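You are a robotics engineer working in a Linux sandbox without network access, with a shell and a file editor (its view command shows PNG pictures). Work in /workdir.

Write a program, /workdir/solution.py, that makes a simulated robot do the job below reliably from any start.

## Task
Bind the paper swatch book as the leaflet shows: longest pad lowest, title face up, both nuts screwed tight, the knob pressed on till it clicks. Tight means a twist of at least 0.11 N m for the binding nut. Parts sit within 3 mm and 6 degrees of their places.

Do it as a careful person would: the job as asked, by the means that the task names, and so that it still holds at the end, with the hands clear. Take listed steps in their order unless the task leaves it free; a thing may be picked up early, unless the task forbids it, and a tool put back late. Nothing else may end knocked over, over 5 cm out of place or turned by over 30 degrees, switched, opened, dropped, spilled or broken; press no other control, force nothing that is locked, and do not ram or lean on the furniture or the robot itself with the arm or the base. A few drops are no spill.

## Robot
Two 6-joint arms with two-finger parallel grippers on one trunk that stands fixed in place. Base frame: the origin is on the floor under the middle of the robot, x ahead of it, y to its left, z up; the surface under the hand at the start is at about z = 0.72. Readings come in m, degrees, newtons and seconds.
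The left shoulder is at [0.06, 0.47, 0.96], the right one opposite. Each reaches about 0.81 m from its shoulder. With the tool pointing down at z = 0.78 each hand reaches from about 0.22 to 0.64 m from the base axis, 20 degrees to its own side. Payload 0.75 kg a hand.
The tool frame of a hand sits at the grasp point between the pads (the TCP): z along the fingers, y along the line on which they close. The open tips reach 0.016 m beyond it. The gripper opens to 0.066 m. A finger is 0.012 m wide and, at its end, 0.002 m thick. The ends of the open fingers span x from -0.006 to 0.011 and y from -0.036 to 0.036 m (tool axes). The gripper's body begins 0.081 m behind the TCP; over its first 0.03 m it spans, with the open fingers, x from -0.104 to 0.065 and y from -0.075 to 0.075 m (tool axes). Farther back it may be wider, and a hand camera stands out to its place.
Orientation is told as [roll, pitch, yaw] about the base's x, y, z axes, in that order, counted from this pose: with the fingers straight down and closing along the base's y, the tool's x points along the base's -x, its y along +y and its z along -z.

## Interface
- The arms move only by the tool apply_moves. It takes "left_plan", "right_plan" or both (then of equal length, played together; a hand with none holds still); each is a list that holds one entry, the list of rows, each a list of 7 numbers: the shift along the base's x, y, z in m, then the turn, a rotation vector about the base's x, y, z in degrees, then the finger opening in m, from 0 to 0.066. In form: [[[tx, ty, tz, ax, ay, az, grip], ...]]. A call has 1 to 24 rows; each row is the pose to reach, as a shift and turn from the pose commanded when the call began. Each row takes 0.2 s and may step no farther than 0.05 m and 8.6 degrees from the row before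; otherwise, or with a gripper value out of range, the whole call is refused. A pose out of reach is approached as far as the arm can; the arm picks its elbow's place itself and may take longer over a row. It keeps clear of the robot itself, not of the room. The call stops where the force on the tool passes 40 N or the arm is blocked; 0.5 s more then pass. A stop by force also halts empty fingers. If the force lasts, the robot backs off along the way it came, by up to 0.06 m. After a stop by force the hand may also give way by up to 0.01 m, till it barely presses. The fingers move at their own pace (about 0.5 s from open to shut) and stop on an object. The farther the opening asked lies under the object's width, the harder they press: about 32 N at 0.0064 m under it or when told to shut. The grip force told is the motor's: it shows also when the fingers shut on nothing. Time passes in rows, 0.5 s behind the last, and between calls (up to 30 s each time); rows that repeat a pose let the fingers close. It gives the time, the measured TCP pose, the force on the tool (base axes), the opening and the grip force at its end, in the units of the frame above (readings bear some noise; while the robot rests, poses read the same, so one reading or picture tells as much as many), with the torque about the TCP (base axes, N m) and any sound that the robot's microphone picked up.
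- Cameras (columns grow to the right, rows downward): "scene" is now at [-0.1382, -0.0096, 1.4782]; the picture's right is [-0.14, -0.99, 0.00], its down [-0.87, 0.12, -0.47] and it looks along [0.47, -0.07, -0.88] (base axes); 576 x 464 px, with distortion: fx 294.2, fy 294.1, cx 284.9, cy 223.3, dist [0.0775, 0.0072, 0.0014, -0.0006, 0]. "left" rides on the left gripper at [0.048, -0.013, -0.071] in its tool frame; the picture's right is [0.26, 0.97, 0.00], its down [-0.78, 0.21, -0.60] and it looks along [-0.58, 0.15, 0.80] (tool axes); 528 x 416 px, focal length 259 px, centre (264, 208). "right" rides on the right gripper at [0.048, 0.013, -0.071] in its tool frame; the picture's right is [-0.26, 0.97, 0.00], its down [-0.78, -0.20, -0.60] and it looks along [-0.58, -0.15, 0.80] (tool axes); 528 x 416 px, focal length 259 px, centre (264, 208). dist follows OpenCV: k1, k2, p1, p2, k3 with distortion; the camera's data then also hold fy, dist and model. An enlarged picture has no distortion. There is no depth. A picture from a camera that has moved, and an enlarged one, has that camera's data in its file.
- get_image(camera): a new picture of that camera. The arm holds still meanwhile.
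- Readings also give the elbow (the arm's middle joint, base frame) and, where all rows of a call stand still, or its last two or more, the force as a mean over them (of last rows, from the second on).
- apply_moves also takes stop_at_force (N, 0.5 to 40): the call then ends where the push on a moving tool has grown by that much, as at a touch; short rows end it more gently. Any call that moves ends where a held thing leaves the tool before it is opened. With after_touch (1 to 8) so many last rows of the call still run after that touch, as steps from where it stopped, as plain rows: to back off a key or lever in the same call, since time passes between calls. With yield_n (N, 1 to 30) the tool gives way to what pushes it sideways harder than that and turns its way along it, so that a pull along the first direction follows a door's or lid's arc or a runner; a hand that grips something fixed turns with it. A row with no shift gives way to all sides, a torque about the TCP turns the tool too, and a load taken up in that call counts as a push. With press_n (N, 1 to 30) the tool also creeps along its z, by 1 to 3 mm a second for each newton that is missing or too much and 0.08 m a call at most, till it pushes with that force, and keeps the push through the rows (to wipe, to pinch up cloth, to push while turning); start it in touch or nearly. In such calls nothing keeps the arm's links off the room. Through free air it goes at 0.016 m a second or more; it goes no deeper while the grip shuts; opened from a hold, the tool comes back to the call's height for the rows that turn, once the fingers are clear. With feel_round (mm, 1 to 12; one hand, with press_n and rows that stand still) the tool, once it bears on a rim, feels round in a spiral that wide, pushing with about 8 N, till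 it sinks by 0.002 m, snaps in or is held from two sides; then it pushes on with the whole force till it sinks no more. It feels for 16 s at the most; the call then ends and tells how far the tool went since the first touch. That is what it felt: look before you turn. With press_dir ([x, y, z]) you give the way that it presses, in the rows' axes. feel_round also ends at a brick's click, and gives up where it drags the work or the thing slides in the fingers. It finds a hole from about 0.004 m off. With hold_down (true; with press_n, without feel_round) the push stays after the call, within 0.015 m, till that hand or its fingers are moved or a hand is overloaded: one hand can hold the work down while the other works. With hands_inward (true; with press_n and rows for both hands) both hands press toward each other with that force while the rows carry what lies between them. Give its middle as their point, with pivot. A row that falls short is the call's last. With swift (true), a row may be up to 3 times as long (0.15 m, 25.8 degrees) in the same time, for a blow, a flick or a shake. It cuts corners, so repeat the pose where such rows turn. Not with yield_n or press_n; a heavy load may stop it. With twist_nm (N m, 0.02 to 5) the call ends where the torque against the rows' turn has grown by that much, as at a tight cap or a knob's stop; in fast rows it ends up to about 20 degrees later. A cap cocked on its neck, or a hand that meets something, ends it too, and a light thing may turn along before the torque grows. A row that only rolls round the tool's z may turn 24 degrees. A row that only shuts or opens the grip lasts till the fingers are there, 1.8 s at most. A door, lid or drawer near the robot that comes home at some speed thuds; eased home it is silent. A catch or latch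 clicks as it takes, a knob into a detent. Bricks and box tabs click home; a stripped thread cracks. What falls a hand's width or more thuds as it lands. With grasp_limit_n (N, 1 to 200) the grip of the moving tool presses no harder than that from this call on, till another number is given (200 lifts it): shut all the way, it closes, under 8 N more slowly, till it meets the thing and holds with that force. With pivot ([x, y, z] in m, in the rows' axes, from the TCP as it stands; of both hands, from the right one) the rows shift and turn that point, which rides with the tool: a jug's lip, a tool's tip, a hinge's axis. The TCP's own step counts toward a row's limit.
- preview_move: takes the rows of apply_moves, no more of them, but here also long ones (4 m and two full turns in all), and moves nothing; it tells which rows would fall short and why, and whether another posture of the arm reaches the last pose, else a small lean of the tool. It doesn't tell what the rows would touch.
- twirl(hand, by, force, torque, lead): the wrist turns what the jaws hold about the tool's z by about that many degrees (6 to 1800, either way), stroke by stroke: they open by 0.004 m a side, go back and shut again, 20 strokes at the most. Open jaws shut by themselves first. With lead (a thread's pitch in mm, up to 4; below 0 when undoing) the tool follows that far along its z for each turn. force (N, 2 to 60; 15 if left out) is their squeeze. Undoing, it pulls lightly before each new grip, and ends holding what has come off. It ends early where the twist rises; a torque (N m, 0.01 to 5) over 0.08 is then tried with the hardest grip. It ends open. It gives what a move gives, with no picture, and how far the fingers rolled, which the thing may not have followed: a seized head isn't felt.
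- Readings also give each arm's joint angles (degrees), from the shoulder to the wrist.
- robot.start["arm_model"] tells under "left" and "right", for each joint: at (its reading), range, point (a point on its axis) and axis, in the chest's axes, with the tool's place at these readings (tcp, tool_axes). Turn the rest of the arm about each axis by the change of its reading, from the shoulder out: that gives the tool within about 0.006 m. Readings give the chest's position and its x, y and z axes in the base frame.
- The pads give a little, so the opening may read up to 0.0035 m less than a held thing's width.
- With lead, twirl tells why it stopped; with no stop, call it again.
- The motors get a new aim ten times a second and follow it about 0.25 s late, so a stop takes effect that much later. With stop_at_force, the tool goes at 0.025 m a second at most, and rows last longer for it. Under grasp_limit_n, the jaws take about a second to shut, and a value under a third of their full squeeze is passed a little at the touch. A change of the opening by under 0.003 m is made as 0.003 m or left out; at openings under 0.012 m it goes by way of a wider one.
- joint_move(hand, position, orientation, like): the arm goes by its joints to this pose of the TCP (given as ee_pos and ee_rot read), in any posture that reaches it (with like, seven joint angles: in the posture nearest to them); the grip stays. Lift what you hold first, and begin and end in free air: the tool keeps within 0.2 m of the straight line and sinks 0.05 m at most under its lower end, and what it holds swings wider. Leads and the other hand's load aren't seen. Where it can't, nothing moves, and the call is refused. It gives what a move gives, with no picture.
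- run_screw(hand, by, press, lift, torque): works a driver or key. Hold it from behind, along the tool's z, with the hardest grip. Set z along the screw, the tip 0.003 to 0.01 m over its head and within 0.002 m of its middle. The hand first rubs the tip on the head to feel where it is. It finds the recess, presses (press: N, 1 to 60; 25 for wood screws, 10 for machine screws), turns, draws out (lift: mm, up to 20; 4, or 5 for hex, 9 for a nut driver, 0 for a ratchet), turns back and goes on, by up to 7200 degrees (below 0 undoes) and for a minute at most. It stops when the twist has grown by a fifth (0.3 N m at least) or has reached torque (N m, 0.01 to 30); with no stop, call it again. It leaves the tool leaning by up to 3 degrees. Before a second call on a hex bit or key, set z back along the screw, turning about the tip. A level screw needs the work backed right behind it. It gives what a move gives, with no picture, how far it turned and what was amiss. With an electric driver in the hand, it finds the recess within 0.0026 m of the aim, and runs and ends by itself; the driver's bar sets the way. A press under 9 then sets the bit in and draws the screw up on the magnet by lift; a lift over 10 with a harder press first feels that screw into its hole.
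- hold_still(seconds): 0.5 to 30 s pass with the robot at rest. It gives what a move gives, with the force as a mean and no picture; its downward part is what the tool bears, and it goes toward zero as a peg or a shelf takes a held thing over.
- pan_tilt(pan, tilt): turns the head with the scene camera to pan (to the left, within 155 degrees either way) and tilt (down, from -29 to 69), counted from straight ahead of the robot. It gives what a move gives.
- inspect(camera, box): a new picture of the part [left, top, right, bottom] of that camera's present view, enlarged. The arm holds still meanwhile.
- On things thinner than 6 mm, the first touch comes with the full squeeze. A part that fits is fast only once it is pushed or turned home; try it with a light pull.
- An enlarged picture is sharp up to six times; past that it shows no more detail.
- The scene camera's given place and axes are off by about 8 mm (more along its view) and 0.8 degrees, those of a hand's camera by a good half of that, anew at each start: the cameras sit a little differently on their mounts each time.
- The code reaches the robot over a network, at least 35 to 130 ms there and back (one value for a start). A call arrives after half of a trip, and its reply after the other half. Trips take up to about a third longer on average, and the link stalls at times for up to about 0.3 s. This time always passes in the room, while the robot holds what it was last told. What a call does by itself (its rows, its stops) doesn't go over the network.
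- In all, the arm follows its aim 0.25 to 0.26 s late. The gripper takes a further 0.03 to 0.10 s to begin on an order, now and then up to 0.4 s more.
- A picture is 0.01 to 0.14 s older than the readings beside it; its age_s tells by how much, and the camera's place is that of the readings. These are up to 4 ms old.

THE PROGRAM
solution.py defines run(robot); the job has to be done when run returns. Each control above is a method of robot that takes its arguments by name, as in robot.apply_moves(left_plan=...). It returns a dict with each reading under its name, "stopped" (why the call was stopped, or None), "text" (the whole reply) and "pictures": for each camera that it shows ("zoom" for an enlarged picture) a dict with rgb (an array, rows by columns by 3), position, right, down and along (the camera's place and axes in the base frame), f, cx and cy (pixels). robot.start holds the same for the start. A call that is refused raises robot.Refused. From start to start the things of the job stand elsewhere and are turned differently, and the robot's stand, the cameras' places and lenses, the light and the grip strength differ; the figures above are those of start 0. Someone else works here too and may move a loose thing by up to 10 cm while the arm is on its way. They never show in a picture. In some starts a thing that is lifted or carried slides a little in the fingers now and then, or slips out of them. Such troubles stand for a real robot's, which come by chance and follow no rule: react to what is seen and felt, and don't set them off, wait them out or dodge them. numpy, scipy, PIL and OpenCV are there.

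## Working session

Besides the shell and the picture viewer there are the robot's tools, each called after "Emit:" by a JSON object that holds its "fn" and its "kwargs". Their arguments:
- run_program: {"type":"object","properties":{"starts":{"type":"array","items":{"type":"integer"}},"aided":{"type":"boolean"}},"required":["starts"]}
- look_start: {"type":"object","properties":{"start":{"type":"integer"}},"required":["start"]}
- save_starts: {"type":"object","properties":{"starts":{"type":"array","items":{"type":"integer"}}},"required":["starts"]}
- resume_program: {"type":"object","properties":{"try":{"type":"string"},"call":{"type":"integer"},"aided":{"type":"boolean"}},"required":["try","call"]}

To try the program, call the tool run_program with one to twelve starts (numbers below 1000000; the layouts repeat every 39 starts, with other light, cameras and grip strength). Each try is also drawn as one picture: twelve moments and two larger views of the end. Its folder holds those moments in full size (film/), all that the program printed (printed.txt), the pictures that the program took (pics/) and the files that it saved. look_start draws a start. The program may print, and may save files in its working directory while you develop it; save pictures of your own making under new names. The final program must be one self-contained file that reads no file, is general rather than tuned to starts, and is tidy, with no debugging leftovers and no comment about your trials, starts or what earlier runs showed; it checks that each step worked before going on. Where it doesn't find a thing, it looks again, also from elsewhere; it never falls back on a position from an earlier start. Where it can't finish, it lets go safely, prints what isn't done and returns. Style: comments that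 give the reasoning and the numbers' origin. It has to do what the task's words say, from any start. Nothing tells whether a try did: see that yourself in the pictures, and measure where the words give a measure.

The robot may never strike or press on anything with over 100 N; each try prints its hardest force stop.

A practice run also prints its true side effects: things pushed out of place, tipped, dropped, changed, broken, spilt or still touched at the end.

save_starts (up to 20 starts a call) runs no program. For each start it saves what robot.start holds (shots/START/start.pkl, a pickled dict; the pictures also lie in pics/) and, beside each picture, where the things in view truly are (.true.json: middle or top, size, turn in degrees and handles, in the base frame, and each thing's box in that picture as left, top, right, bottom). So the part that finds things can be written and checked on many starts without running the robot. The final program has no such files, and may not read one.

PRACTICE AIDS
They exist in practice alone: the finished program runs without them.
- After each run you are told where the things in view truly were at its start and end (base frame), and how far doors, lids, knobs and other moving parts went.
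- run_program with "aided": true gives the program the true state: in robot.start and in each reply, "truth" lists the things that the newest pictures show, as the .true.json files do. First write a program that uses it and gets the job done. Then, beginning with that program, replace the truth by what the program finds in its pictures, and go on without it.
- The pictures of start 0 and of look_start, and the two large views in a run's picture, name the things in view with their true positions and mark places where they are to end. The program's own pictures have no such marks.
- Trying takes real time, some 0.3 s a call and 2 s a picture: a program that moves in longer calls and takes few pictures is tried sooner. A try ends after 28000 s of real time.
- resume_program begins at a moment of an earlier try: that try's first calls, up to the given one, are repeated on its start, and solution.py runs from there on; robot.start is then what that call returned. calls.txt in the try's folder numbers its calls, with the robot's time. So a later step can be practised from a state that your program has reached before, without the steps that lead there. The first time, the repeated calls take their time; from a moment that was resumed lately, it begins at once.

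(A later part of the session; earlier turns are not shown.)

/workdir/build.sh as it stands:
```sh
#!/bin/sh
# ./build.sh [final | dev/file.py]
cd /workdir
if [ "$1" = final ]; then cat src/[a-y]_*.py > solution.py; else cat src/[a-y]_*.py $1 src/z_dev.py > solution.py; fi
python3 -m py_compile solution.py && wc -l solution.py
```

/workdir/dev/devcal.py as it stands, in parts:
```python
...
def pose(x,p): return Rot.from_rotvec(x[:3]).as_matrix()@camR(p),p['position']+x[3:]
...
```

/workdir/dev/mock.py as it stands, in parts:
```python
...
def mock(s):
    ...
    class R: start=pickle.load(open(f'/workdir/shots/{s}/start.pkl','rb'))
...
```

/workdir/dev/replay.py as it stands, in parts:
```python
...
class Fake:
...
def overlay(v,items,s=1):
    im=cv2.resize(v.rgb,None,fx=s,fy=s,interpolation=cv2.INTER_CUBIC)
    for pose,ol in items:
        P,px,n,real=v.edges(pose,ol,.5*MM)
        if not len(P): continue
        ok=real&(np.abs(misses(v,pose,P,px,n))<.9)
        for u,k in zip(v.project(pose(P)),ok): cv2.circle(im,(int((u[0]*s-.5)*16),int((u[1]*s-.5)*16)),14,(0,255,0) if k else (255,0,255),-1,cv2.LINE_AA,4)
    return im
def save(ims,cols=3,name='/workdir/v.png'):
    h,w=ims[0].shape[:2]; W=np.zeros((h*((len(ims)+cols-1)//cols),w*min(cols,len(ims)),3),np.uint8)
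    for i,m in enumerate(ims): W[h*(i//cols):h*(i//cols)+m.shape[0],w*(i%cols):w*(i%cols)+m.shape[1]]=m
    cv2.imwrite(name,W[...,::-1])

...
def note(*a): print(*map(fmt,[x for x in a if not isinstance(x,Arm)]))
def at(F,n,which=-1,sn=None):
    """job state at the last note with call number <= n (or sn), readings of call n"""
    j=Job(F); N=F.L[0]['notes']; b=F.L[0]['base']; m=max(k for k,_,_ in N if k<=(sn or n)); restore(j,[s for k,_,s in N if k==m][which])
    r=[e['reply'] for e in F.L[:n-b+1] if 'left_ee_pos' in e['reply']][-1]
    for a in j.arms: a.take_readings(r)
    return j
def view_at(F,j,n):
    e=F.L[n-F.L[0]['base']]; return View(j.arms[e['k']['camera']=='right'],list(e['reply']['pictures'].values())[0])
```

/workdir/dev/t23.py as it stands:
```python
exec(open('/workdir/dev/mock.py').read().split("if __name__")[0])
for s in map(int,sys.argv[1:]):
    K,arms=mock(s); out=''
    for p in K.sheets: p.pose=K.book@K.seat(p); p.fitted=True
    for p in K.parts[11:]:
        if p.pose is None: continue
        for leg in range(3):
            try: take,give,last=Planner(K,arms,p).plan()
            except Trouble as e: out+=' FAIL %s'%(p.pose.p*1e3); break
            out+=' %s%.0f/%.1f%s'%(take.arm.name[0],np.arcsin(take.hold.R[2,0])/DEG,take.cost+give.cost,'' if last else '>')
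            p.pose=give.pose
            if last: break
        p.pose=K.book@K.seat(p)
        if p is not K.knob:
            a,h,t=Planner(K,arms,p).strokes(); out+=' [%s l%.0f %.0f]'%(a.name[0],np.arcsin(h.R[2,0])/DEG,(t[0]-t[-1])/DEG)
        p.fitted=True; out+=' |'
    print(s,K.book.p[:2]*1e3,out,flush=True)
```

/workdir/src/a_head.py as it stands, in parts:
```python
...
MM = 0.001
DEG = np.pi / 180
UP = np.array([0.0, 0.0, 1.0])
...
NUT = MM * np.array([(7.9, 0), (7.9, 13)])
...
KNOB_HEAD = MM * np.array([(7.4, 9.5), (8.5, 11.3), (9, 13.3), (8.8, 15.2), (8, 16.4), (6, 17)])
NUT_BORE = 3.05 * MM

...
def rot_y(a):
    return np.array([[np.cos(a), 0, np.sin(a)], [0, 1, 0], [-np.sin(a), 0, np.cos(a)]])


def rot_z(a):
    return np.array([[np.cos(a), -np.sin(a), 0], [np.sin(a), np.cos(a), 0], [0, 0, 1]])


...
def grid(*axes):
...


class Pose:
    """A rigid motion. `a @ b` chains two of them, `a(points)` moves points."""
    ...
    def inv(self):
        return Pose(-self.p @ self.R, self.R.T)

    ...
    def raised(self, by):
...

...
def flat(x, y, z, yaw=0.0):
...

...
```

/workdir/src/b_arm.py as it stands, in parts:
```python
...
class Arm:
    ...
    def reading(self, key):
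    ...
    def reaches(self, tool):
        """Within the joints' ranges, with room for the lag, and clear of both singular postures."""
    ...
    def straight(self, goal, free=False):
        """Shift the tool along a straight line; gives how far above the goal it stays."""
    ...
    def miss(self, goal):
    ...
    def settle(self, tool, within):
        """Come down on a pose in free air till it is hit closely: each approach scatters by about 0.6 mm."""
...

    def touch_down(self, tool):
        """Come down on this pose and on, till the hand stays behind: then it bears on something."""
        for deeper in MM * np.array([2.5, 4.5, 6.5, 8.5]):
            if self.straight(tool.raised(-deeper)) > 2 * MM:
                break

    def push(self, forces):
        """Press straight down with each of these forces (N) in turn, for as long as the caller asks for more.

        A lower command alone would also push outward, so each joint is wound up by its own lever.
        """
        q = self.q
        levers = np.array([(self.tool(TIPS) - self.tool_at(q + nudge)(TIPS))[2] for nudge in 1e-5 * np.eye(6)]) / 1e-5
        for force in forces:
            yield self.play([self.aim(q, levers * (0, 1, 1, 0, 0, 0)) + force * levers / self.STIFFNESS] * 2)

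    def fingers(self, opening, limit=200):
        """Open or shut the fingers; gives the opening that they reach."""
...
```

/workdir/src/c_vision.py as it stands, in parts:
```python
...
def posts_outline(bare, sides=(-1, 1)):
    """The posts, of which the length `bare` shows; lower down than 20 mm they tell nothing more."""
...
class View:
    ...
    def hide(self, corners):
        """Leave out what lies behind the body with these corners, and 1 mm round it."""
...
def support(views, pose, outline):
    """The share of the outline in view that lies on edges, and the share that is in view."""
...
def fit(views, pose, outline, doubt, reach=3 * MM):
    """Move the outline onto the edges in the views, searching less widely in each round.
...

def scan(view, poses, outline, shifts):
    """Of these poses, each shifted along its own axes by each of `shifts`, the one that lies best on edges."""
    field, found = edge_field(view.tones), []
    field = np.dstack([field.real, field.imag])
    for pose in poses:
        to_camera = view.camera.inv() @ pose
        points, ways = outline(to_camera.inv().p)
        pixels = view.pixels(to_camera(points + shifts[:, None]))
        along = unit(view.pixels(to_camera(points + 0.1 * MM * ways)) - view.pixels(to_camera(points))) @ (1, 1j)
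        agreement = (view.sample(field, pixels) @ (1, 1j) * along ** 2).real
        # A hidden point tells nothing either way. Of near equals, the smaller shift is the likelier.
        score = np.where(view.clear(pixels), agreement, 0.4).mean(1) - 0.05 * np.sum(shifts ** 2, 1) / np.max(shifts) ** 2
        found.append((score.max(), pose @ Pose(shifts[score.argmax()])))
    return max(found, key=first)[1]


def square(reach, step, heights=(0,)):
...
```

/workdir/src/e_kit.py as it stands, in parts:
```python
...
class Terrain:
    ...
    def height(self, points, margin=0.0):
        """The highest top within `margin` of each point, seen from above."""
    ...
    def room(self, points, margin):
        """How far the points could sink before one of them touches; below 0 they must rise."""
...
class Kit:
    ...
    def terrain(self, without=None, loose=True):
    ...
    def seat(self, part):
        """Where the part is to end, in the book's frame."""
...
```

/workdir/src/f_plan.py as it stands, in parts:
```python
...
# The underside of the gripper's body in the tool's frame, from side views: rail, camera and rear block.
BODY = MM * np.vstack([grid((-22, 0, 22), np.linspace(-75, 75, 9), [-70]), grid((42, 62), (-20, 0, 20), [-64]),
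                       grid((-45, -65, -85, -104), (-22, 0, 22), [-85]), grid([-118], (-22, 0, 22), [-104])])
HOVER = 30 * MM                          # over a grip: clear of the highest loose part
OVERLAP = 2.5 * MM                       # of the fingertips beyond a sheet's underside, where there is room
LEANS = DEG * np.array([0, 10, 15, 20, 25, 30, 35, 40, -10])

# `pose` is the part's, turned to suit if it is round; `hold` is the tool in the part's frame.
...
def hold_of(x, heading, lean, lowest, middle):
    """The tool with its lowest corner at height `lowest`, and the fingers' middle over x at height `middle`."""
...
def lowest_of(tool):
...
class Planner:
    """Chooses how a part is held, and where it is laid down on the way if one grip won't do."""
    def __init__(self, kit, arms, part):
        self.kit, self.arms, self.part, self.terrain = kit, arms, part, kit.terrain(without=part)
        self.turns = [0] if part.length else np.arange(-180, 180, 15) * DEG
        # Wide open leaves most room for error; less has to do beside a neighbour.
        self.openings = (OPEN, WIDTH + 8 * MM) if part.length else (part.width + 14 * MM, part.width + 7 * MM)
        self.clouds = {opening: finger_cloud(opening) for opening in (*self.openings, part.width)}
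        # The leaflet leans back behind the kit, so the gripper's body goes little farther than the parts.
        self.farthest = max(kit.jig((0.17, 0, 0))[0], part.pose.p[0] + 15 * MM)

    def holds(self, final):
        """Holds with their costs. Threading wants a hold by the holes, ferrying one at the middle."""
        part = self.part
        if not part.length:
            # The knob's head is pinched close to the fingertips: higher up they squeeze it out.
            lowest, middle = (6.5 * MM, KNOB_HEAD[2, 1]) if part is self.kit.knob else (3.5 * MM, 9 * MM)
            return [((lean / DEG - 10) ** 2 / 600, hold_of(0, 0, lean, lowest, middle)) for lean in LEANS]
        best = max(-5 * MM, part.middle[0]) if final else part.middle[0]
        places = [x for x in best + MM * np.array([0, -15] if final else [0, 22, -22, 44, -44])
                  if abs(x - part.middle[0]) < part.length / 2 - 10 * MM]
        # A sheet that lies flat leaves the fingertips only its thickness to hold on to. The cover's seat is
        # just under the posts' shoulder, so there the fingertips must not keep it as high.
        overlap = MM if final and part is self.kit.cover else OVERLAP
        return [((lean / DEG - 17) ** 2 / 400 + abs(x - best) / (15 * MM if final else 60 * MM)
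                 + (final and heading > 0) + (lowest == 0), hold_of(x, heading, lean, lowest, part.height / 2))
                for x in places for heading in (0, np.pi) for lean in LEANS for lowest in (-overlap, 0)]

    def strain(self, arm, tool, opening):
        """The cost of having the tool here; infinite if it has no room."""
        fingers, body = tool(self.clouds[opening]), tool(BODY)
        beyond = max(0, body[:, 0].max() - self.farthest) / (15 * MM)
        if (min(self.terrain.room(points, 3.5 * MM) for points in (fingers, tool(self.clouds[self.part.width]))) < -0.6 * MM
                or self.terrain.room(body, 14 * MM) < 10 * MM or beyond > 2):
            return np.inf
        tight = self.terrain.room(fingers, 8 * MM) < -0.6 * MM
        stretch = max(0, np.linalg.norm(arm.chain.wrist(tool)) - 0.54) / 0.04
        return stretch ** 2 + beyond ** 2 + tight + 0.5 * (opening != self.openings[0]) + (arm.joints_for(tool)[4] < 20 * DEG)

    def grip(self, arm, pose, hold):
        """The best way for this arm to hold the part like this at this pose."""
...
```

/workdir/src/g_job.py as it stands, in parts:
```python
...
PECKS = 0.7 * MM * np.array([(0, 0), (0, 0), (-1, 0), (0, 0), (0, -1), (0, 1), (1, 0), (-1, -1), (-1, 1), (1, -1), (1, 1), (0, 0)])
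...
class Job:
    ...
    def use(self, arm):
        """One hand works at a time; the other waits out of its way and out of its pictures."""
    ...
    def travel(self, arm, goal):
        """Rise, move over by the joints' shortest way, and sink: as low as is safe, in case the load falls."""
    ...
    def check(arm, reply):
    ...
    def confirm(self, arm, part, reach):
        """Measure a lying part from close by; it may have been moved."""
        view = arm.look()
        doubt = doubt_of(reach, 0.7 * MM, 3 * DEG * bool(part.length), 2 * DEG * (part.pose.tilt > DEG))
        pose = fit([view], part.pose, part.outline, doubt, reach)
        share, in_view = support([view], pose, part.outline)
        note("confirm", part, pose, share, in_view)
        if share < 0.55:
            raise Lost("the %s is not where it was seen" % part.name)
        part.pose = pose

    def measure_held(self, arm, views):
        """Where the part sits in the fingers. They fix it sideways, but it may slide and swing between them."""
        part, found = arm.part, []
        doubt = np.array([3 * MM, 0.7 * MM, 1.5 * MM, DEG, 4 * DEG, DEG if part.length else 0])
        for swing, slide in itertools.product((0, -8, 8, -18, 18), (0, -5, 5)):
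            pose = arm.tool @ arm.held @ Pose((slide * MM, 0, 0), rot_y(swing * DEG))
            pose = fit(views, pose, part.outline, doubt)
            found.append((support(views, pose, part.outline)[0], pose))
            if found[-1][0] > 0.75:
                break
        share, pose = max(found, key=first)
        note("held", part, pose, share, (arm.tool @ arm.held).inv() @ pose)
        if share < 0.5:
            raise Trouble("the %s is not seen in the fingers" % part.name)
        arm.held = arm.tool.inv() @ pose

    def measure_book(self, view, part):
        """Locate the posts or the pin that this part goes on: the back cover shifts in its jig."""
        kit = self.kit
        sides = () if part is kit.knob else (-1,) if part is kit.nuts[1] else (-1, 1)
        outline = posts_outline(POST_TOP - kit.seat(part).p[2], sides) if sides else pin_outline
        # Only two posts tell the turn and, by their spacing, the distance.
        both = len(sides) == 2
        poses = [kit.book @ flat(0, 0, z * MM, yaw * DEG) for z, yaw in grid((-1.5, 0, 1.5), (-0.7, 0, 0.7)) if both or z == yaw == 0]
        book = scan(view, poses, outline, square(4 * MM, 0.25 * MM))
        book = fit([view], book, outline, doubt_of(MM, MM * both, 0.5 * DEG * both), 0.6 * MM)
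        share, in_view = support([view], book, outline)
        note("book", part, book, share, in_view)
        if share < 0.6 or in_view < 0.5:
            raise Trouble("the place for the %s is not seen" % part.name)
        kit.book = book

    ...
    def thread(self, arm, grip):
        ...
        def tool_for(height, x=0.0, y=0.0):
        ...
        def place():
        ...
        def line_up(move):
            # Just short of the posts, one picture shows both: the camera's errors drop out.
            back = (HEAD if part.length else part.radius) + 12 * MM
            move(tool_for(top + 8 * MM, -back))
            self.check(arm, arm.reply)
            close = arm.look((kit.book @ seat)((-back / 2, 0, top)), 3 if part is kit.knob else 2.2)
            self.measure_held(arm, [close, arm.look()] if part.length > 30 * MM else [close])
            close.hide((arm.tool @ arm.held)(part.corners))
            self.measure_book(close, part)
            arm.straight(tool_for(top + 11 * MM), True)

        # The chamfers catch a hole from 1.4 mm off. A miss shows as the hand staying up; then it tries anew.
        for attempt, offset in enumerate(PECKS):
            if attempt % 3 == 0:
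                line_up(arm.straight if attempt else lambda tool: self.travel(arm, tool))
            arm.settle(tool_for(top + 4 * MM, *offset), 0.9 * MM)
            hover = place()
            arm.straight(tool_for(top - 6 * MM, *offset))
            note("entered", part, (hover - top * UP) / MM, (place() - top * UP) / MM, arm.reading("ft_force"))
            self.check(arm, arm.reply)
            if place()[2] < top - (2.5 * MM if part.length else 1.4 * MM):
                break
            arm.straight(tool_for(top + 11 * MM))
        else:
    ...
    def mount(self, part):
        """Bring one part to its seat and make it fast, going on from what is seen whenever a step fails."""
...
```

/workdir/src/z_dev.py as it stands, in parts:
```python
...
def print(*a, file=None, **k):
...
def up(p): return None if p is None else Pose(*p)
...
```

```bash
cd /workdir; python3 - <<'E'
s=open('src/f_plan.py').read()
s=s.replace("""                       grid((-45, -65, -85, -104), (-22, 0, 22), [-85]), grid([-118], (-22, 0, 22), [-104])])
""","""                       grid((-45, -65, -85, -104), (-22, 0, 22), [-85]), grid([-118], (-22, 0, 22), [-104]),
                       grid([22], np.linspace(-75, 75, 9), [-100]), grid([65], (-22, 0, 22), (-88, -111))])
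""")
s=s.replace("""LEANS = DEG * np.array([0, 10, 15, 20, 25, 30, 35, 40, -10])
""","""LEANS = [lean * DEG for lean in (0, 10, 15, 20, 25, 30, 35, 40, -10)]
FAR_LEANS = [lean * DEG for lean in (37.5, -30, -35, -40, -45)]     # camera low: it sees badly, but reaches farthest
""")
s=s.replace("""[0] if part.length else np.arange(-180, 180, 15) * DEG""","""[0] if part.length else np.arange(-180, 180, 7.5) * DEG""")
s=s.replace("""            lowest, middle = (6.5 * MM, KNOB_HEAD[2, 1]) if part is self.kit.knob else (3.5 * MM, 9 * MM)
            return [((lean / DEG - 10) ** 2 / 600, hold_of(0, 0, lean, lowest, middle)) for lean in LEANS]
""","""            lowest, middle = (6.5 * MM, KNOB_HEAD[2, 1]) if part is self.kit.knob else (3.5 * MM, 9 * MM)
            return [(min((lean / DEG - 15) ** 2 / 400, 3) + higher / (2 * MM), hold_of(0, 0, lean, lowest + higher, middle))
                    for lean in (LEANS if final else LEANS + FAR_LEANS) for higher in (0, 3 * MM)]
""")
open('src/f_plan.py','w').write(s)
E
cat > dev/t25.py <<'E'
exec(open('/workdir/dev/mock.py').read().split("if __name__")[0])
for s in map(int,sys.argv[1:]):
  K,arms=mock(s)
  for p in K.sheets: p.pose=K.book@K.seat(p); p.fitted=True
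  part=K.nuts[0]; K.nuts[1].pose=K.knob.pose=None; print(s,K.book.p*1e3)
  for x in np.arange(.70,K.book.p[0]+.105,-.015):
    out=''
    for y in np.arange(.2,-.3,-.015):
        if min(np.linalg.norm(a.chain.shoulder[:2]-(x,y)) for a in arms)>.73: out+=' '; continue
        part.pose=flat(x,y,.72); P=Planner(K,arms,part); c='#'
        for cost,hold in sorted(P.holds(False),key=first):
            g=min((P.grip(a,part.pose,hold) for a in arms),key=first)
            if g.cost<np.inf: c='f' if hold.R[2,0]<-.3 else '.'; break
        out+=c
    print('%.3f'%x,out,flush=True)
E
(python3 dev/t25.py 8 10 22 > a.txt &  python3 dev/t25.py 31 36 0 > b.txt; wait); cat a.txt b.txt; rm a.txt b.txt
```

```text
8 [464. -75. 729.]
0.700 ...ff#                #ff.........
0.685 .....f##            #ff...........
0.670 .......f#         ##ff............
0.655 ........ff#      #f...............
0.640 .........ff#    #f................
0.625 ..........ff# #ff.................
0.610 ............f#f...................
0.595 ..................................
0.580 ..................................
10 [ 464. -175.  729.]
0.700 ...ff#                #ff.........
0.685 .....ff#            #ff...........
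0.670 .......f#         ##f.............
0.655 ........ff#      #f...............
0.640 .........ff#    #f................
0.625 ..........ff# #ff.................
0.610 ............f##...................
0.595 .............f....................
0.580 ..................................
22 [ 514. -125.  729.]
0.700 ...ff#                #fff........
0.685 ....fff#            #ff...........
0.670 ......ff#         ##f.............
0.655 ........f##      #ff..............
0.640 .........f##    ##ff..............
0.625 ...........## #########...........
31 [514. -75. 729.]
0.700 ..fff#                #fff........
0.685 ....ff##            #fff..........
0.670 .......##         #fff............
0.655 ........f##      #ff..............
0.640 ..........##    ##f...............
0.625 ...........## #####f..............
36 [514. -25. 729.]
0.700 ..fff#                #fff........
0.685 ....fff#            ##ff..........
0.670 ......ff#         ###f............
0.655 ........f##      #ff..............
0.640 ..........##    #f................
0.625 ...........## ####f...............
0 [ 464. -125.  729.]
0.700 ...ff#                #ff.........
0.685 .....ff#            #ff...........
0.670 ......ff#         ##f.............
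0.655 ........ff#      #f...............
0.640 .........ff#    #f................
0.625 ...........## #ff.................
0.610 ............f#ff..................
0.595 .............ff...................
0.580 ..................................
```

```bash
cd /workdir; cat > dev/t24.py <<'E'
exec(open('/workdir/dev/mock.py').read().split("if __name__")[0])
for s,i in ((22,11),(31,11),(36,11)):
  K,arms=mock(s)
  for p in K.sheets: p.pose=K.book@K.seat(p); p.fitted=True
  part=K.parts[i]; P=Planner(K,arms,part); print(s,part.pose.p*1e3,K.book.p*1e3,P.farthest)
  for arm in arms:
   for c,hold in P.holds(False):
    out=''
    for t in P.turns:
        tool=part.pose@Pose(R=rot_z(t))@hold
        if not(arm.reaches(tool) and arm.reaches(tool.raised(HOVER))): continue
        body=tool(BODY); r=body[:,2]-P.terrain.height(body,14*MM); w=r.argmin()
        out+=' %d:F%d,b%d%s/%d,f%d'%(round(t/DEG),(body[:,0].max()-P.farthest)/MM,r[w]/MM,np.int32(BODY[w]*1e3),P.terrain.room(body,6*MM)/MM,P.terrain.room(tool(P.clouds[P.openings[1]]),3.5*MM)/MM)
    if out: print(' ',arm.name[0],round(np.arcsin(hold.R[2,0])/DEG),round(lowest_of(hold)/MM,1),out)
E
python3 dev/t24.py
```

```text
22 [ 679. -139.  720.] [ 514. -125.  729.] 0.6940000000000001
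  r 35 6.5  22:F-4,b9[-104  -22  -85]/9,f6 38:F3,b9[-104  -22  -85]/12,f6
  r 40 3.5  15:F-13,b-40[-104  -22  -85]/-6,f3 22:F-11,b-6[-104  -22  -85]/-6,f3 38:F0,b-6[-104  -22  -85]/-3,f3 45:F10,b-3[-104    0  -85]/-3,f3
  r 40 6.5  7:F-18,b-48[-104  -22  -85]/-42,f6 15:F-16,b-37[-104  -22  -85]/-3,f6 22:F-13,b-3[-104  -22  -85]/-3,f6 38:F-1,b-3[-104  -22  -85]/0,f6 45:F9,b0[-104  -22  -85]/0,f6
  r 38 3.5  15:F-9,b-34[-104  -22  -85]/0,f3 22:F-7,b0[-104  -22  -85]/0,f3 38:F2,b0[-104  -22  -85]/2,f3
  r 38 6.5  15:F-11,b-31[-104  -22  -85]/2,f6 22:F-9,b2[-104  -22  -85]/2,f6 38:F1,b2[-104  -22  -85]/5,f6 45:F11,b5[-104    0  -85]/5,f6
  r -40 3.5  -165:F8,b20[ 62 -20 -64]/20,f3 -158:F10,b20[ 62 -20 -64]/20,f3 -150:F12,b20[ 62 -20 -64]/20,f3 -142:F13,b20[ 62 -20 -64]/20,f3
  r -40 6.5  -165:F6,b23[ 62 -20 -64]/23,f6 -158:F8,b23[ 62 -20 -64]/23,f6 -150:F9,b23[ 62 -20 -64]/23,f6 -142:F11,b23[ 62 -20 -64]/23,f6 -135:F11,b23[ 62   0 -64]/23,f6
  r -45 3.5  -172:F-6,b12[ 62 -20 -64]/12,f3 -165:F-3,b12[ 62 -20 -64]/12,f3 -158:F-1,b12[ 62 -20 -64]/12,f3 -150:F1,b12[ 62 -20 -64]/12,f3 -142:F2,b12[ 62 -20 -64]/12,f3 -135:F8,b12[ 62   0 -64]/12,f3
  r -45 6.5  -172:F-9,b15[ 62 -20 -64]/15,f6 -165:F-6,b15[ 62 -20 -64]/15,f6 -158:F-4,b15[ 62 -20 -64]/15,f6 -150:F-1,b15[ 62 -20 -64]/15,f6 -142:F0,b15[ 62 -20 -64]/15,f6 -135:F6,b15[ 62 -20 -64]/15,f6 -128:F17,b15[ 62   0 -64]/15,f6
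31 [629. -47. 720.] [514. -75. 729.] 0.684
  r 40 3.5  30:F-48,b-40[-104  -22  -85]/-37,f2 45:F-29,b-15[-65 -22 -85]/0,f0
  r 40 6.5  22:F-53,b-37[-104    0  -85]/-34,f2 30:F-50,b-37[-104  -22  -85]/-34,f2 45:F-30,b-6[-22 -75 -70]/3,f2
  r 38 6.5  30:F-46,b-31[-104  -22  -85]/-28,f2
  r -40 6.5  -150:F-30,b-23[ 62  20 -64]/-17,f2 -142:F-28,b-23[ 62  20 -64]/-6,f2 -135:F-28,b-6[ 65  22 -88]/7,f2
  r -45 3.5  -158:F-41,b-34[ 62   0 -64]/-34,f1 -150:F-38,b-34[ 62  20 -64]/-30,f1 -142:F-37,b-30[ 65  22 -88]/-19,f0 -135:F-31,b-19[ 65  22 -88]/-1,f0 -128:F-20,b-12[ 22  75 -70]/-1,f0
  r -45 6.5  -158:F-44,b-42[ 62  20 -64]/-31,f2 -150:F-41,b-31[ 62  20 -64]/-27,f2 -142:F-39,b-31[ 62  20 -64]/-16,f2 -135:F-33,b-9[ 22  75 -70]/1,f2 -128:F-22,b-9[ 22  75 -70]/1,f0
36 [657. 100. 720.] [514. -25. 729.] 0.684
  l 35 6.5  -38:F-8,b12[-104  -22  -85]/12,f6 -22:F-16,b22[-104  -22  -85]/22,f6
  l 40 3.5  -45:F-1,b-3[-104  -22  -85]/-3,f3 -38:F-11,b-3[-104  -22  -85]/-3,f3 -22:F-23,b6[-104  -22  -85]/6,f3 -15:F-25,b6[-104  -22  -85]/6,f3
  l 40 6.5  -52:F7,b0[-104    0  -85]/0,f6 -45:F-2,b0[-104  -22  -85]/0,f6 -38:F-13,b0[-104  -22  -85]/0,f6 -22:F-25,b9[-104  -22  -85]/9,f6 -15:F-28,b9[-104  -22  -85]/9,f6
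  l 38 3.5  -38:F-9,b2[-104  -22  -85]/2,f3 -22:F-19,b12[-104  -22  -85]/12,f3
  l 38 6.5  -45:F0,b5[-104  -22  -85]/5,f6 -38:F-10,b5[-104  -22  -85]/5,f6 -22:F-21,b15[-104  -22  -85]/15,f6 -15:F-23,b15[-104  -22  -85]/15,f6
  l -40 3.5  135:F1,b20[ 62 -20 -64]/20,f3 142:F1,b20[ 62 -20 -64]/20,f3 150:F0,b10[ 62 -20 -64]/10,f3 158:F-1,b10[ 62 -20 -64]/10,f3
  l -40 6.5  135:F0,b23[ 62 -20 -64]/23,f6 142:F0,b13[ 62  20 -64]/23,f6 150:F-2,b13[ 62 -20 -64]/13,f6 158:F-3,b13[ 62 -20 -64]/13,f6 165:F-5,b13[ 62 -20 -64]/13,f6
  l -45 3.5  128:F7,b12[ 62 -20 -64]/12,f3 135:F-3,b12[ 62 -20 -64]/12,f3 142:F-9,b2[ 62  20 -64]/12,f3 150:F-10,b2[ 62 -20 -64]/2,f3 158:F-13,b2[ 62 -20 -64]/2,f3 165:F-15,b2[ 62 -20 -64]/2,f3
  l -45 6.5  128:F5,b5[ 62   0 -64]/15,f6 135:F-5,b5[ 62  20 -64]/15,f6 142:F-11,b5[ 62  20 -64]/15,f6 150:F-13,b5[ 62 -20 -64]/5,f6 158:F-16,b5[ 62 -20 -64]/5,f6 165:F-18,b5[ 62 -20 -64]/5,f6 172:F-21,b5[ 62 -20 -64]/5,f6
```

```bash
cd /workdir; python3 - <<'E'
s=open('src/f_plan.py').read()
a=s.index("BODY = MM"); b=s.index("HOVER = ")
s=s[:a]+"""BODY = MM * np.array([(x, y, z) for half, side_view in (
    (75, [(-22, -70), (-11, -70), (0, -70), (11, -70), (22, -70), (22, -85), (22, -100)]),
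    (22, [(42, -64), (52, -64), (62, -64), (65, -76), (65, -88), (65, -100), (65, -111)]),
    (22, [(x, -85) for x in range(-34, -105, -10)] + [(-111, -95), (-118, -104)]))
    for x, z in side_view for y in np.linspace(-half, half, 1 + half // 5)])
"""+s[b:]
s=s.replace("""                or self.terrain.room(body, 14 * MM) < 10 * MM or beyond > 2):
            return np.inf
        tight = self.terrain.room(fingers, 8 * MM) < -0.6 * MM
""","""                or self.terrain.room(body, 5 * MM) < 3 * MM or beyond > 2):
            return np.inf
        tight = (self.terrain.room(fingers, 8 * MM) < -0.6 * MM) + 3 * (self.terrain.room(body, 12 * MM) < 10 * MM)
""")
open('src/f_plan.py','w').write(s)
E
time (python3 dev/t25.py 10 22 > a.txt &  python3 dev/t25.py 31 36 > b.txt; wait); cat a.txt b.txt; rm a.txt b.txt; time python3 dev/t23.py 8 22 31 36
```

```text
10 [ 464. -175.  729.]
0.700 ...ff#                #ff.........
0.685 .....ff#            #ff...........
0.670 .......f#         ##f.............
0.655 ........ff#      #f...............
0.640 ..........f#    #f................
0.625 ...........f# #ff.................
0.610 ............fff...................
0.595 ..................................
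0.580 ..................................
22 [ 514. -125.  729.]
0.700 ...ff#                #ff.........
0.685 .....ff#            #ff...........
0.670 .......f#         ##f.............
0.655 ........ff#      #f...............
0.640 ..........f#    #ff...............
0.625 ............# ########............
31 [514. -75. 729.]
0.700 ...ff#                #ff.........
0.685 .....ff#            #ff...........
0.670 .......f#         #ff.............
0.655 .........f#      #f...............
0.640 ..........f#    #f................
0.625 ............# ####................
36 [514. -25. 729.]
0.700 ...ff#                #ff.........
0.685 .....ff#            #ff...........
0.670 .......f#         ##f.............
0.655 ........ff#      #f...............
0.640 ..........f#    #f................
0.625 ............# ##..................
8 [464. -75.]  l30/0.2 [r l0 180] | r15/0.0 [r l0 180] | r25/0.5 |
22 [ 514. -125.]  r35/1.1 [r l-10 165] | r15/0.0 [r l0 180] | r15/0.0 |
31 [514. -75.]  r40/4.7 [r l-30 135] | r15/0.0 [r l-20 150] | r15/0.0 |
36 [514. -25.]  l35/1.0 [r l-40 105] | r35/1.1 [r l-35 120] |
real	0m9.091s
user	0m15.610s
sys	0m0.040s

real	0m11.496s
user	0m11.600s
sys	0m0.055s
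```

```bash
cd /workdir; python3 - <<'E'
s=open('src/f_plan.py').read()
a=s.index("            # The knob's head is pinched"); b=s.index("        best = max(-5 * MM")
s=s[:a]+"""            # The knob's head is pinched close to the fingertips: higher up they squeeze it out. Beside
            # the board's edge only a high hold has room.
            heights = MM * np.array([(6.5, 13.3), (9, 13.3)] if part is self.kit.knob else [(3.5, 9), (6.5, 10.5), (9, 11.5)])
            return [(min((lean / DEG - 17) ** 2 / 400, 3) + 1.5 * i, hold_of(0, 0, lean, *height))
                    for lean in (LEANS if final else LEANS + FAR_LEANS) for i, height in enumerate(heights)]
"""+s[b:]
open('src/f_plan.py','w').write(s)

s=open('src/b_arm.py').read()
a=s.index("    def touch_down"); b=s.index("    def push")
s=s[:a]+'''    def touch_down(self, tool):
        """Come down on this pose and on, 2 mm at a time, till the hand no longer follows."""
        before = np.inf
        for deeper in MM * np.arange(2, 13, 2):
            self.straight(tool.raised(-deeper))
            height = self.miss(tool)[2]
            if before - height < 0.6 * MM and height + deeper > 2 * MM:
                break
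            before = height

'''+s[b:]
open('src/b_arm.py','w').write(s)

s=open('src/g_job.py').read()
s=s.replace("""        pose = fit([view], part.pose, part.outline, doubt, reach)
        share, in_view = support([view], pose, part.outline)
        note("confirm", part, pose, share, in_view)
        if share < 0.55:
""","""        starts = [part.pose, scan(view, [part.pose], part.outline, square(2 * reach, 0.5 * MM))]
        share, pose = best_fit([view], starts, part.outline, doubt, reach)
        note("confirm", part, pose, share)
        if share < 0.55:
""")
a=s.index("    def measure_held"); b=s.index("        note(\"held\"")
s=s[:a]+'''    def measure_held(self, arm, views):
        """Where the part sits in the fingers. They fix it sideways, but it may slide, and a sheet may swing."""
        part = arm.part
        if part.length:
            doubt, swings = np.array([3 * MM, 0.7 * MM, 1.5 * MM, DEG, 4 * DEG, DEG]), (0, -8, 8, -18, 18)
        else:
            doubt, swings = np.array([3 * MM, 0.7 * MM, 0.1 * MM, 0, 0, 0]), [0]
        starts = [arm.tool @ arm.held @ Pose((slide * MM, 0, 0), rot_y(swing * DEG)) for swing in swings for slide in (0, -5, 5)]
        share, pose = best_fit(views, starts, part.outline, doubt)
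'''+s[b:]
s=s.replace("""    def measure_book(self, view, part):""","""    def measure_book(self, view, part, level=False):""")
s=s.replace("""        both = len(sides) == 2
""","""        both = len(sides) == 2 and not level
""")
s=s.replace("share < 0.6 or in_view < 0.5","share < 0.6 or in_view < 0.3")
s=s.replace("""            self.measure_book(close, part)
            arm.straight(tool_for(top + 11 * MM), True)

        # The chamfers catch a hole from 1.4 mm off. A miss shows as the hand staying up; then it tries anew.
        for attempt, offset in enumerate(PECKS):
            if attempt % 3 == 0:
                line_up(arm.straight if attempt else lambda tool: self.travel(arm, tool))
            arm.settle(tool_for(top + 4 * MM, *offset), 0.9 * MM)
            hover = place()
            arm.straight(tool_for(top - 6 * MM, *offset))
            note("entered", part, (hover - top * UP) / MM, (place() - top * UP) / MM, arm.reading("ft_force"))
            self.check(arm, arm.reply)
            if place()[2] < top - (2.5 * MM if part.length else 1.4 * MM):
                break
""","""            self.measure_book(close, part, felt)
            arm.straight(tool_for(top + 11 * MM), True)

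        felt = False
        line_up(lambda tool: self.travel(arm, tool))
        if not part.length:
            # Pictures tell a round part's height badly, so its foot first feels for the tip, beside the bore.
            arm.touch_down(tool_for(top + MM, 0, 4.5 * MM))
            note("felt", part, (place() - top * UP) / MM, arm.reading("ft_force"))
            arm.held, felt = arm.tool.inv() @ (arm.tool @ arm.held).raised(top - place()[2]), True
            arm.straight(tool_for(top + 11 * MM, 0, 4.5 * MM))
            line_up(arm.straight)
        # The chamfers catch a hole from 1.4 mm off. A miss shows as the hand staying up; then it tries anew.
        for attempt, offset in enumerate(PECKS):
            if attempt and attempt % 3 == 0:
                line_up(arm.straight)
            arm.settle(tool_for(top + 4 * MM, *offset), 0.9 * MM)
            hover = place()
            arm.straight(tool_for(top - 6 * MM, *offset))
            note("entered", part, (hover - top * UP) / MM, (place() - top * UP) / MM, arm.reading("ft_force"))
            self.check(arm, arm.reply)
            if place()[2] < top - (2.5 * MM if part.length else 2 * MM):
                break
""")
open('src/g_job.py','w').write(s)

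s=open('src/c_vision.py').read()
s=s.replace('''def scan(view, poses''','''def best_fit(views, starts, outline, doubt, reach=3 * MM):
    """The support and the pose of the first clearly good fit from these starts, or else of the best."""
    found = []
    for start in starts:
        pose = fit(views, start, outline, doubt, reach)
        found.append((support(views, pose, outline)[0], pose))
        if found[-1][0] > 0.75:
            break
    return max(found, key=first)


def scan(view, poses''')
open('src/c_vision.py','w').write(s)
E
cat > dev/t20.py <<'E'
exec(open('/workdir/dev/replay.py').read())
ims=[]
for d in('035_start0','035_start11','035_start22'):
    F=Fake(d); prior=None
    for n,name,st in F.L[0]['notes']:
        if max(a['part'] or 0 for a in st['arms'])<11: continue
        if name=='held' and prior is None: prior=[up(a['held']) for a in st['arms'] if a['part']][0]
        if name!='book': continue
        j=at(F,n); arm=j.active; v=view_at(F,j,n); T=F.L[n]['reply']['truth']; arm.held=prior
        try: j.measure_held(arm,[v])
        except Trouble as e: print(e)
        pose=arm.tool@arm.held; v.hide(pose(arm.part.corners))
        try: j.measure_book(v,arm.part)
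        except Trouble as e: print(e)
        v=view_at(F,j,n)
        t=[t for t in T if t['name']=='binding nut' and t['centre'][2]>.77][0]; s=[t for t in T if t['name']=='spine strip']
        rel=j.kit.book.inv()@pose
        print(d[4:],n,'est centre-strip',(rel((0,0,.0065))-(0,0,.0456))/MM,'tilt %.1f'%(pose.tilt/DEG),'true',s and (np.array(t['centre'])-s[0]['centre'])/MM,t['tilt'])
        ims.append(overlay(v,[(pose,nut_outline),(j.kit.book,posts_outline(.011))]))
save(ims[:6],3)
E
python3 dev/t20.py; grep -n "plan first" -A12 runs/035_start0/notes.txt | head -30
```

```text
held first  [443.1 -95.1 792.4|-0.2 -0.0 -29.5] 0.66 [0.0 0.1 0.0|0.0 0.0 -0.0]
book first  [462.6 -120.2 727.7|-0.0 -0.0 0.4] 0.96 1.00
start0 591 est centre-strip [-19.34  25.22  25.69] tilt 0.2 true [-19.  25.  26.] 0
held first  [458.1 -145.1 797.8|0.2 0.2 -60.8] 0.58 [0.6 0.4 0.0|-0.0 -0.0 -0.0]
book first  [466.9 -176.7 731.1|-0.0 -0.0 -0.5] 0.98 0.71
start11 503 est centre-strip [-9.06 31.52 27.58] tilt 0.3 true [-9. 30. 27.] 0
held first  [460.8 -148.3 792.3|-9.0 -14.3 -60.0] 0.62 [0.6 0.3 0.0|-0.0 -0.0 0.0]
book first  [466.9 -176.9 730.4|-0.0 -0.0 -0.3] 0.92 0.99
start11 521 est centre-strip [-7.17 30.11 22.56] tilt 16.2 true [-8. 29. 23.] 16
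held first  [457.6 -147.1 792.6|-3.8 -4.4 -60.5] 0.67 [0.7 0.2 0.0|-0.0 -0.0 0.0]
book first  [466.7 -176.7 730.5|-0.0 -0.0 -0.3] 0.98 0.65
start11 537 est centre-strip [-9.48 30.13 22.91] tilt 5.5 true [-10.  29.  23.] 5
held first  [458.7 -150.4 791.5|-8.0 -12.1 -60.2] 0.60 [1.4 0.1 0.0|0.0 0.0 0.0]
book first  [467.0 -176.5 730.4|-0.0 -0.0 -0.3] 0.92 0.85
start11 565 est centre-strip [-9.14 27.51 21.86] tilt 13.9 true [-10.  28.  22.] 5
held first  [495.2 -123.4 797.8|0.0 -0.1 29.2] 0.56 [-0.3 0.2 0.0|0.0 -0.0 -0.0]
book first  [512.2 -128.3 733.1|0.0 -0.0 -0.4] 0.99 1.00
start22 506 est centre-strip [-17.04   4.8   25.54] tilt 0.1 true [-16.   4.  25.] 0
held first  [503.8 -119.5 806.5|0.1 -4.1 29.7] 0.59 [-0.4 0.2 0.0|-0.0 -0.0 0.0]
book first  [508.9 -132.3 734.6|0.0 -0.0 0.3] 0.50 25.6mm
the place for the first nut is not seen
start22 534 est centre-strip [-8.95  8.61 34.28] tilt 4.1 true [-1. 13. 15.] 7
178:576 plan first  r(430,-293,728 y-180|x1 h0 l10 lo3.5 o30 c0.0) r(462,-106,779 y-30|x1 h0 l10 lo3.5 o30 c0.0)
179-580 confirm first  [432.3 -292.9 727.3|0.0 -0.0 -180.0] 0.98 1.00
180-584 confirm first  [432.5 -293.3 727.1|0.0 -0.0 -180.0] 0.95 1.00
181-586 confirm first  [432.7 -293.5 727.3|0.0 -0.0 -180.0] 0.98 1.00
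182-588 grip first  14.6mm [-2.7 0.0 2.1|-0.1 0.4 -0.2]
183-591 held first  [443.2 -95.2 793.4|1.1 1.4 -29.6] 0.76 [0.1 0.1 1.0|0.9 1.7 -0.1]
184-591 book first  [462.6 -120.2 727.7|-0.0 -0.0 0.4] 0.96 1.00
185-595 entered first  [0.6 0.2 2.8] [ 0.5 0.8 -0.8] [-3.9, -2.3, 9.9]
186-603 entered first  [-0.3 0.4 3.7] [ 0.5 2.7 -0.1] [-4.0, -2.9, 7.6]
187-608 entered first  [-1. -0.2 5.2] [-0.6 -0.8 -3.6] [-1.8, -3.5, 3.7]
188->> 610 :
189-  File "solution.py", line 1539, in run
190-    try: body()
```

View /workdir/v.png

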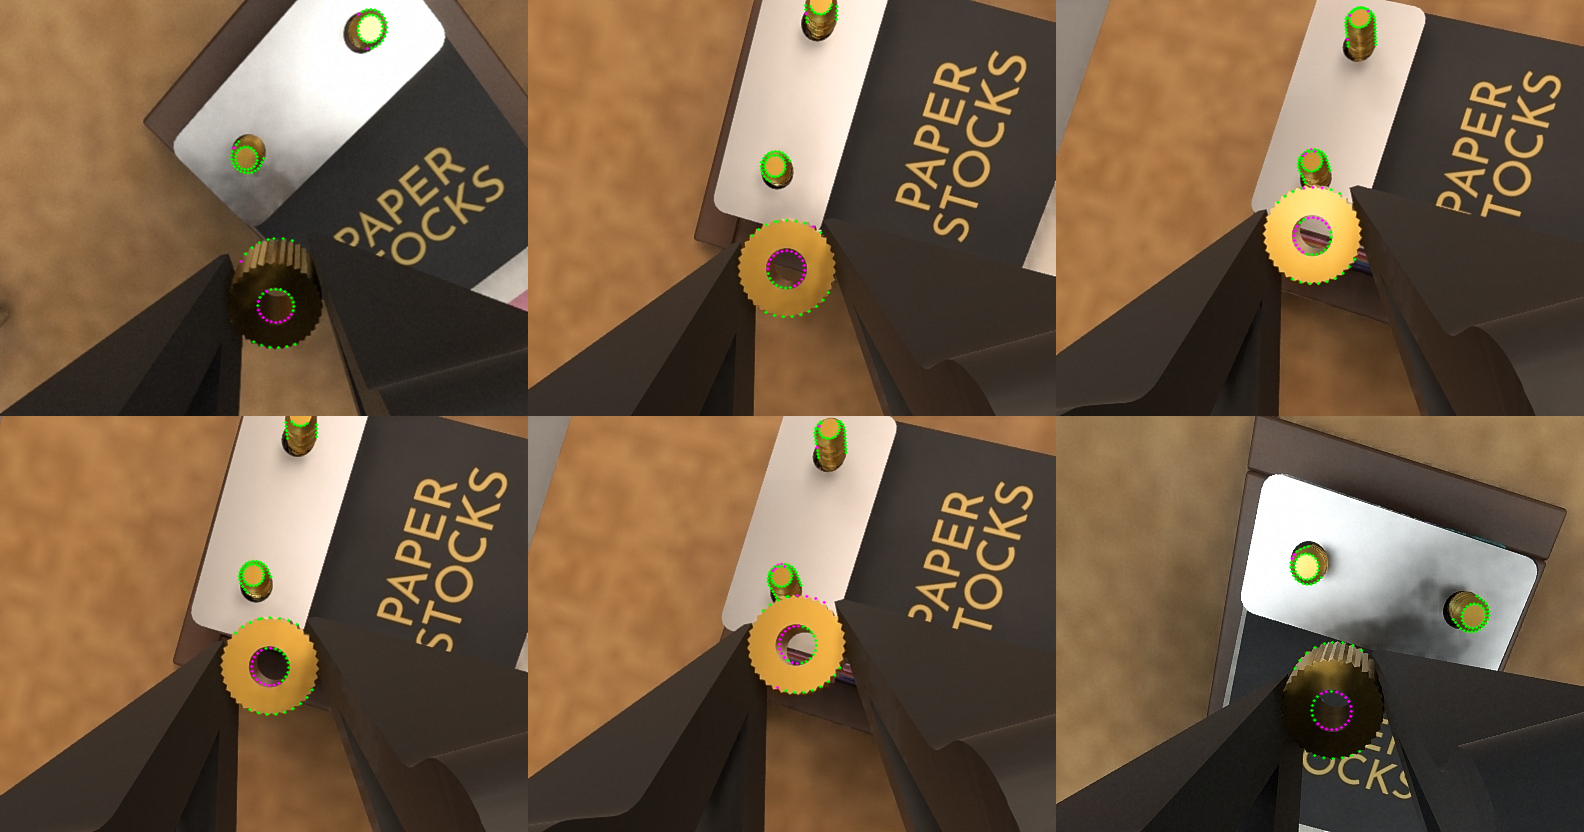

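```bash
cd /workdir; cat > dev/t26.py <<'E'
exec(open('/workdir/dev/replay.py').read())
for d,n in(('035_start0',591),('035_start11',503),('035_start11',537),('035_start22',506)):
    F=Fake(d); st=[s for k,name,s in F.L[0]['notes'] if name=='held' and max(a['part'] or 0 for a in s['arms'])>=11][0]
    j=at(F,n); arm=j.active; v=view_at(F,j,n); arm.held=[up(a['held']) for a in st['arms'] if a['part']][0]; prior=arm.held
    for r in (3.05,3.2,3.3,3.4,3.5):
      out=[]
      for R in (7.6,7.7,7.8,7.9):
        NUT_BORE=r*MM; NUT[:,0]=R*MM
        out.append(best_fit([v],[arm.tool@prior],nut_outline,np.array([3*MM,.7*MM,.1*MM,0,0,0]))[0])
      print(d,n,r,np.array(out))
E
python3 dev/t26.py; grep -n "fitted spine" runs/035_start{0,10,11,22}/notes.txt
```

```text
035_start0 591 3.05 [0.61 0.49 0.62 0.66]
035_start0 591 3.2 [0.63 0.76 0.74 0.76]
035_start0 591 3.3 [0.76 0.86 0.92 0.95]
035_start0 591 3.4 [0.76 0.84 0.95 0.97]
035_start0 591 3.5 [0.66 0.84 0.92 0.92]
035_start11 503 3.05 [0.54 0.59 0.64 0.58]
035_start11 503 3.2 [0.85 0.9  0.95 0.98]
035_start11 503 3.3 [0.83 0.88 0.95 1.  ]
035_start11 503 3.4 [0.81 0.88 0.95 1.  ]
035_start11 503 3.5 [0.68 0.83 0.81 0.95]
035_start11 537 3.05 [0.39 0.59 0.64 0.67]
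035_start11 537 3.2 [0.73 0.81 1.   1.  ]
035_start11 537 3.3 [0.7  0.76 1.   1.  ]
035_start11 537 3.4 [0.7  0.74 1.   1.  ]
035_start11 537 3.5 [0.45 0.63 0.83 0.83]
035_start22 506 3.05 [0.56 0.46 0.55 0.56]
035_start22 506 3.2 [0.67 0.76 0.82 0.89]
035_start22 506 3.3 [0.77 0.87 0.89 0.92]
035_start22 506 3.4 [0.71 0.84 0.84 0.89]
035_start22 506 3.5 [0.66 0.82 0.82 0.9 ]
runs/035_start0/notes.txt:177:576 fitted spine 
runs/035_start10/notes.txt:157:467 fitted spine 
runs/035_start11/notes.txt:151:489 fitted spine 
runs/035_start22/notes.txt:162:490 fitted spine 
```

```bash
cd /workdir; sed -i 's/^NUT_BORE = 3.05 \* MM/NUT_BORE = 3.35 * MM/' src/a_head.py; sed -i 's|min((lean / DEG - 17) \*\* 2 / 400, 3)|min((lean / DEG - 21) ** 2 / 400, 3)|' src/f_plan.py
cat > dev/r1.py <<'E'
RESUME=('035_start0',576)
def resumed(job):
    for part in job.kit.parts[11:]: job.mount(part)
    job.use(None)
E
./build.sh dev/r1.py
```

```text
1578 solution.py
```

Emit:
{"fn": "resume_program", "kwargs": {"try": "035_start0", "call": 576, "aided": true}}

```text
start 0: the program ran to its end; ended at 1674 s after 417 calls; force stops 0; side effects: none; picture: runs/036_start0/film.png
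truly, at the start (base frame, m): swatch pad middle [0.341, 0.097, 0.741], turned -90.0 degrees; swatch pad middle [0.337, -0.259, 0.741], turned -90.0 degrees; swatch pad middle [0.333, -0.435, 0.741], turned -90.0 degrees; swatch pad middle [0.329, 0.185, 0.741], turned -90.0 degrees; swatch pad middle [0.325, 0.009, 0.741], turned -90.0 degrees; swatch pad middle [0.321, -0.347, 0.741], turned -90.0 degrees; swatch pad middle [0.503, 0.185, 0.741], turned -90.0 degrees; swatch pad middle [0.507, 0.009, 0.741], turned -90.0 degrees; swatch pad middle [0.511, -0.347, 0.741], turned -90.0 degrees; front cover middle [0.516, -0.259, 0.74], turned -90.0 degrees; spine strip middle [0.52, 0.097, 0.74], turned -90.0 degrees; binding nut middle [0.431, -0.296, 0.735], turned -164.0 degrees; binding nut middle [0.579, -0.422, 0.726], turned 31.0 degrees; pull knob middle [0.478, -0.491, 0.737], turned -32.0 degrees; posted back cover middle [0.39, -0.125, 0.758], turned -90.0 degrees; swatch kit board middle [0.41, -0.125, 0.729], turned -90.0 degrees
truly, at the end (base frame, m): swatch pad middle [0.406, -0.124, 0.737], turned -90.0 degrees; swatch pad middle [0.41, -0.125, 0.741], turned -90.0 degrees; swatch pad middle [0.414, -0.123, 0.745], turned -91.0 degrees; swatch pad middle [0.418, -0.123, 0.749], turned -91.0 degrees; swatch pad middle [0.422, -0.123, 0.753], turned -91.0 degrees; swatch pad middle [0.426, -0.123, 0.757], turned -91.0 degrees; swatch pad middle [0.43, -0.124, 0.761], turned -90.0 degrees; swatch pad middle [0.434, -0.124, 0.765], turned -90.0 degrees; swatch pad middle [0.438, -0.123, 0.769], turned -92.0 degrees; front cover middle [0.443, -0.123, 0.772], turned -92.0 degrees; spine strip middle [0.465, -0.124, 0.775], turned -92.0 degrees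; binding nut middle [0.465, -0.109, 0.783], turned -29.0 degrees; binding nut middle [0.465, -0.139, 0.783], turned -28.0 degrees; pull knob middle [0.318, -0.124, 0.744], turned -32.0 degrees; posted back cover middle [0.391, -0.124, 0.758], turned -90.0 degrees; swatch kit board middle [0.411, -0.125, 0.729], turned -90.0 degrees
truly, parts that move: embossing roller carrier plate slides from 0 (shut) to 250 (open) mm: 0 at the start, 0 to 0 on the way, 0 at the end
first nut: tight, at 0.18 N m
the second nut does not get tight; trying again
second nut: tight, at 0.15 N m
990 HEARD snap
cpu 9
```

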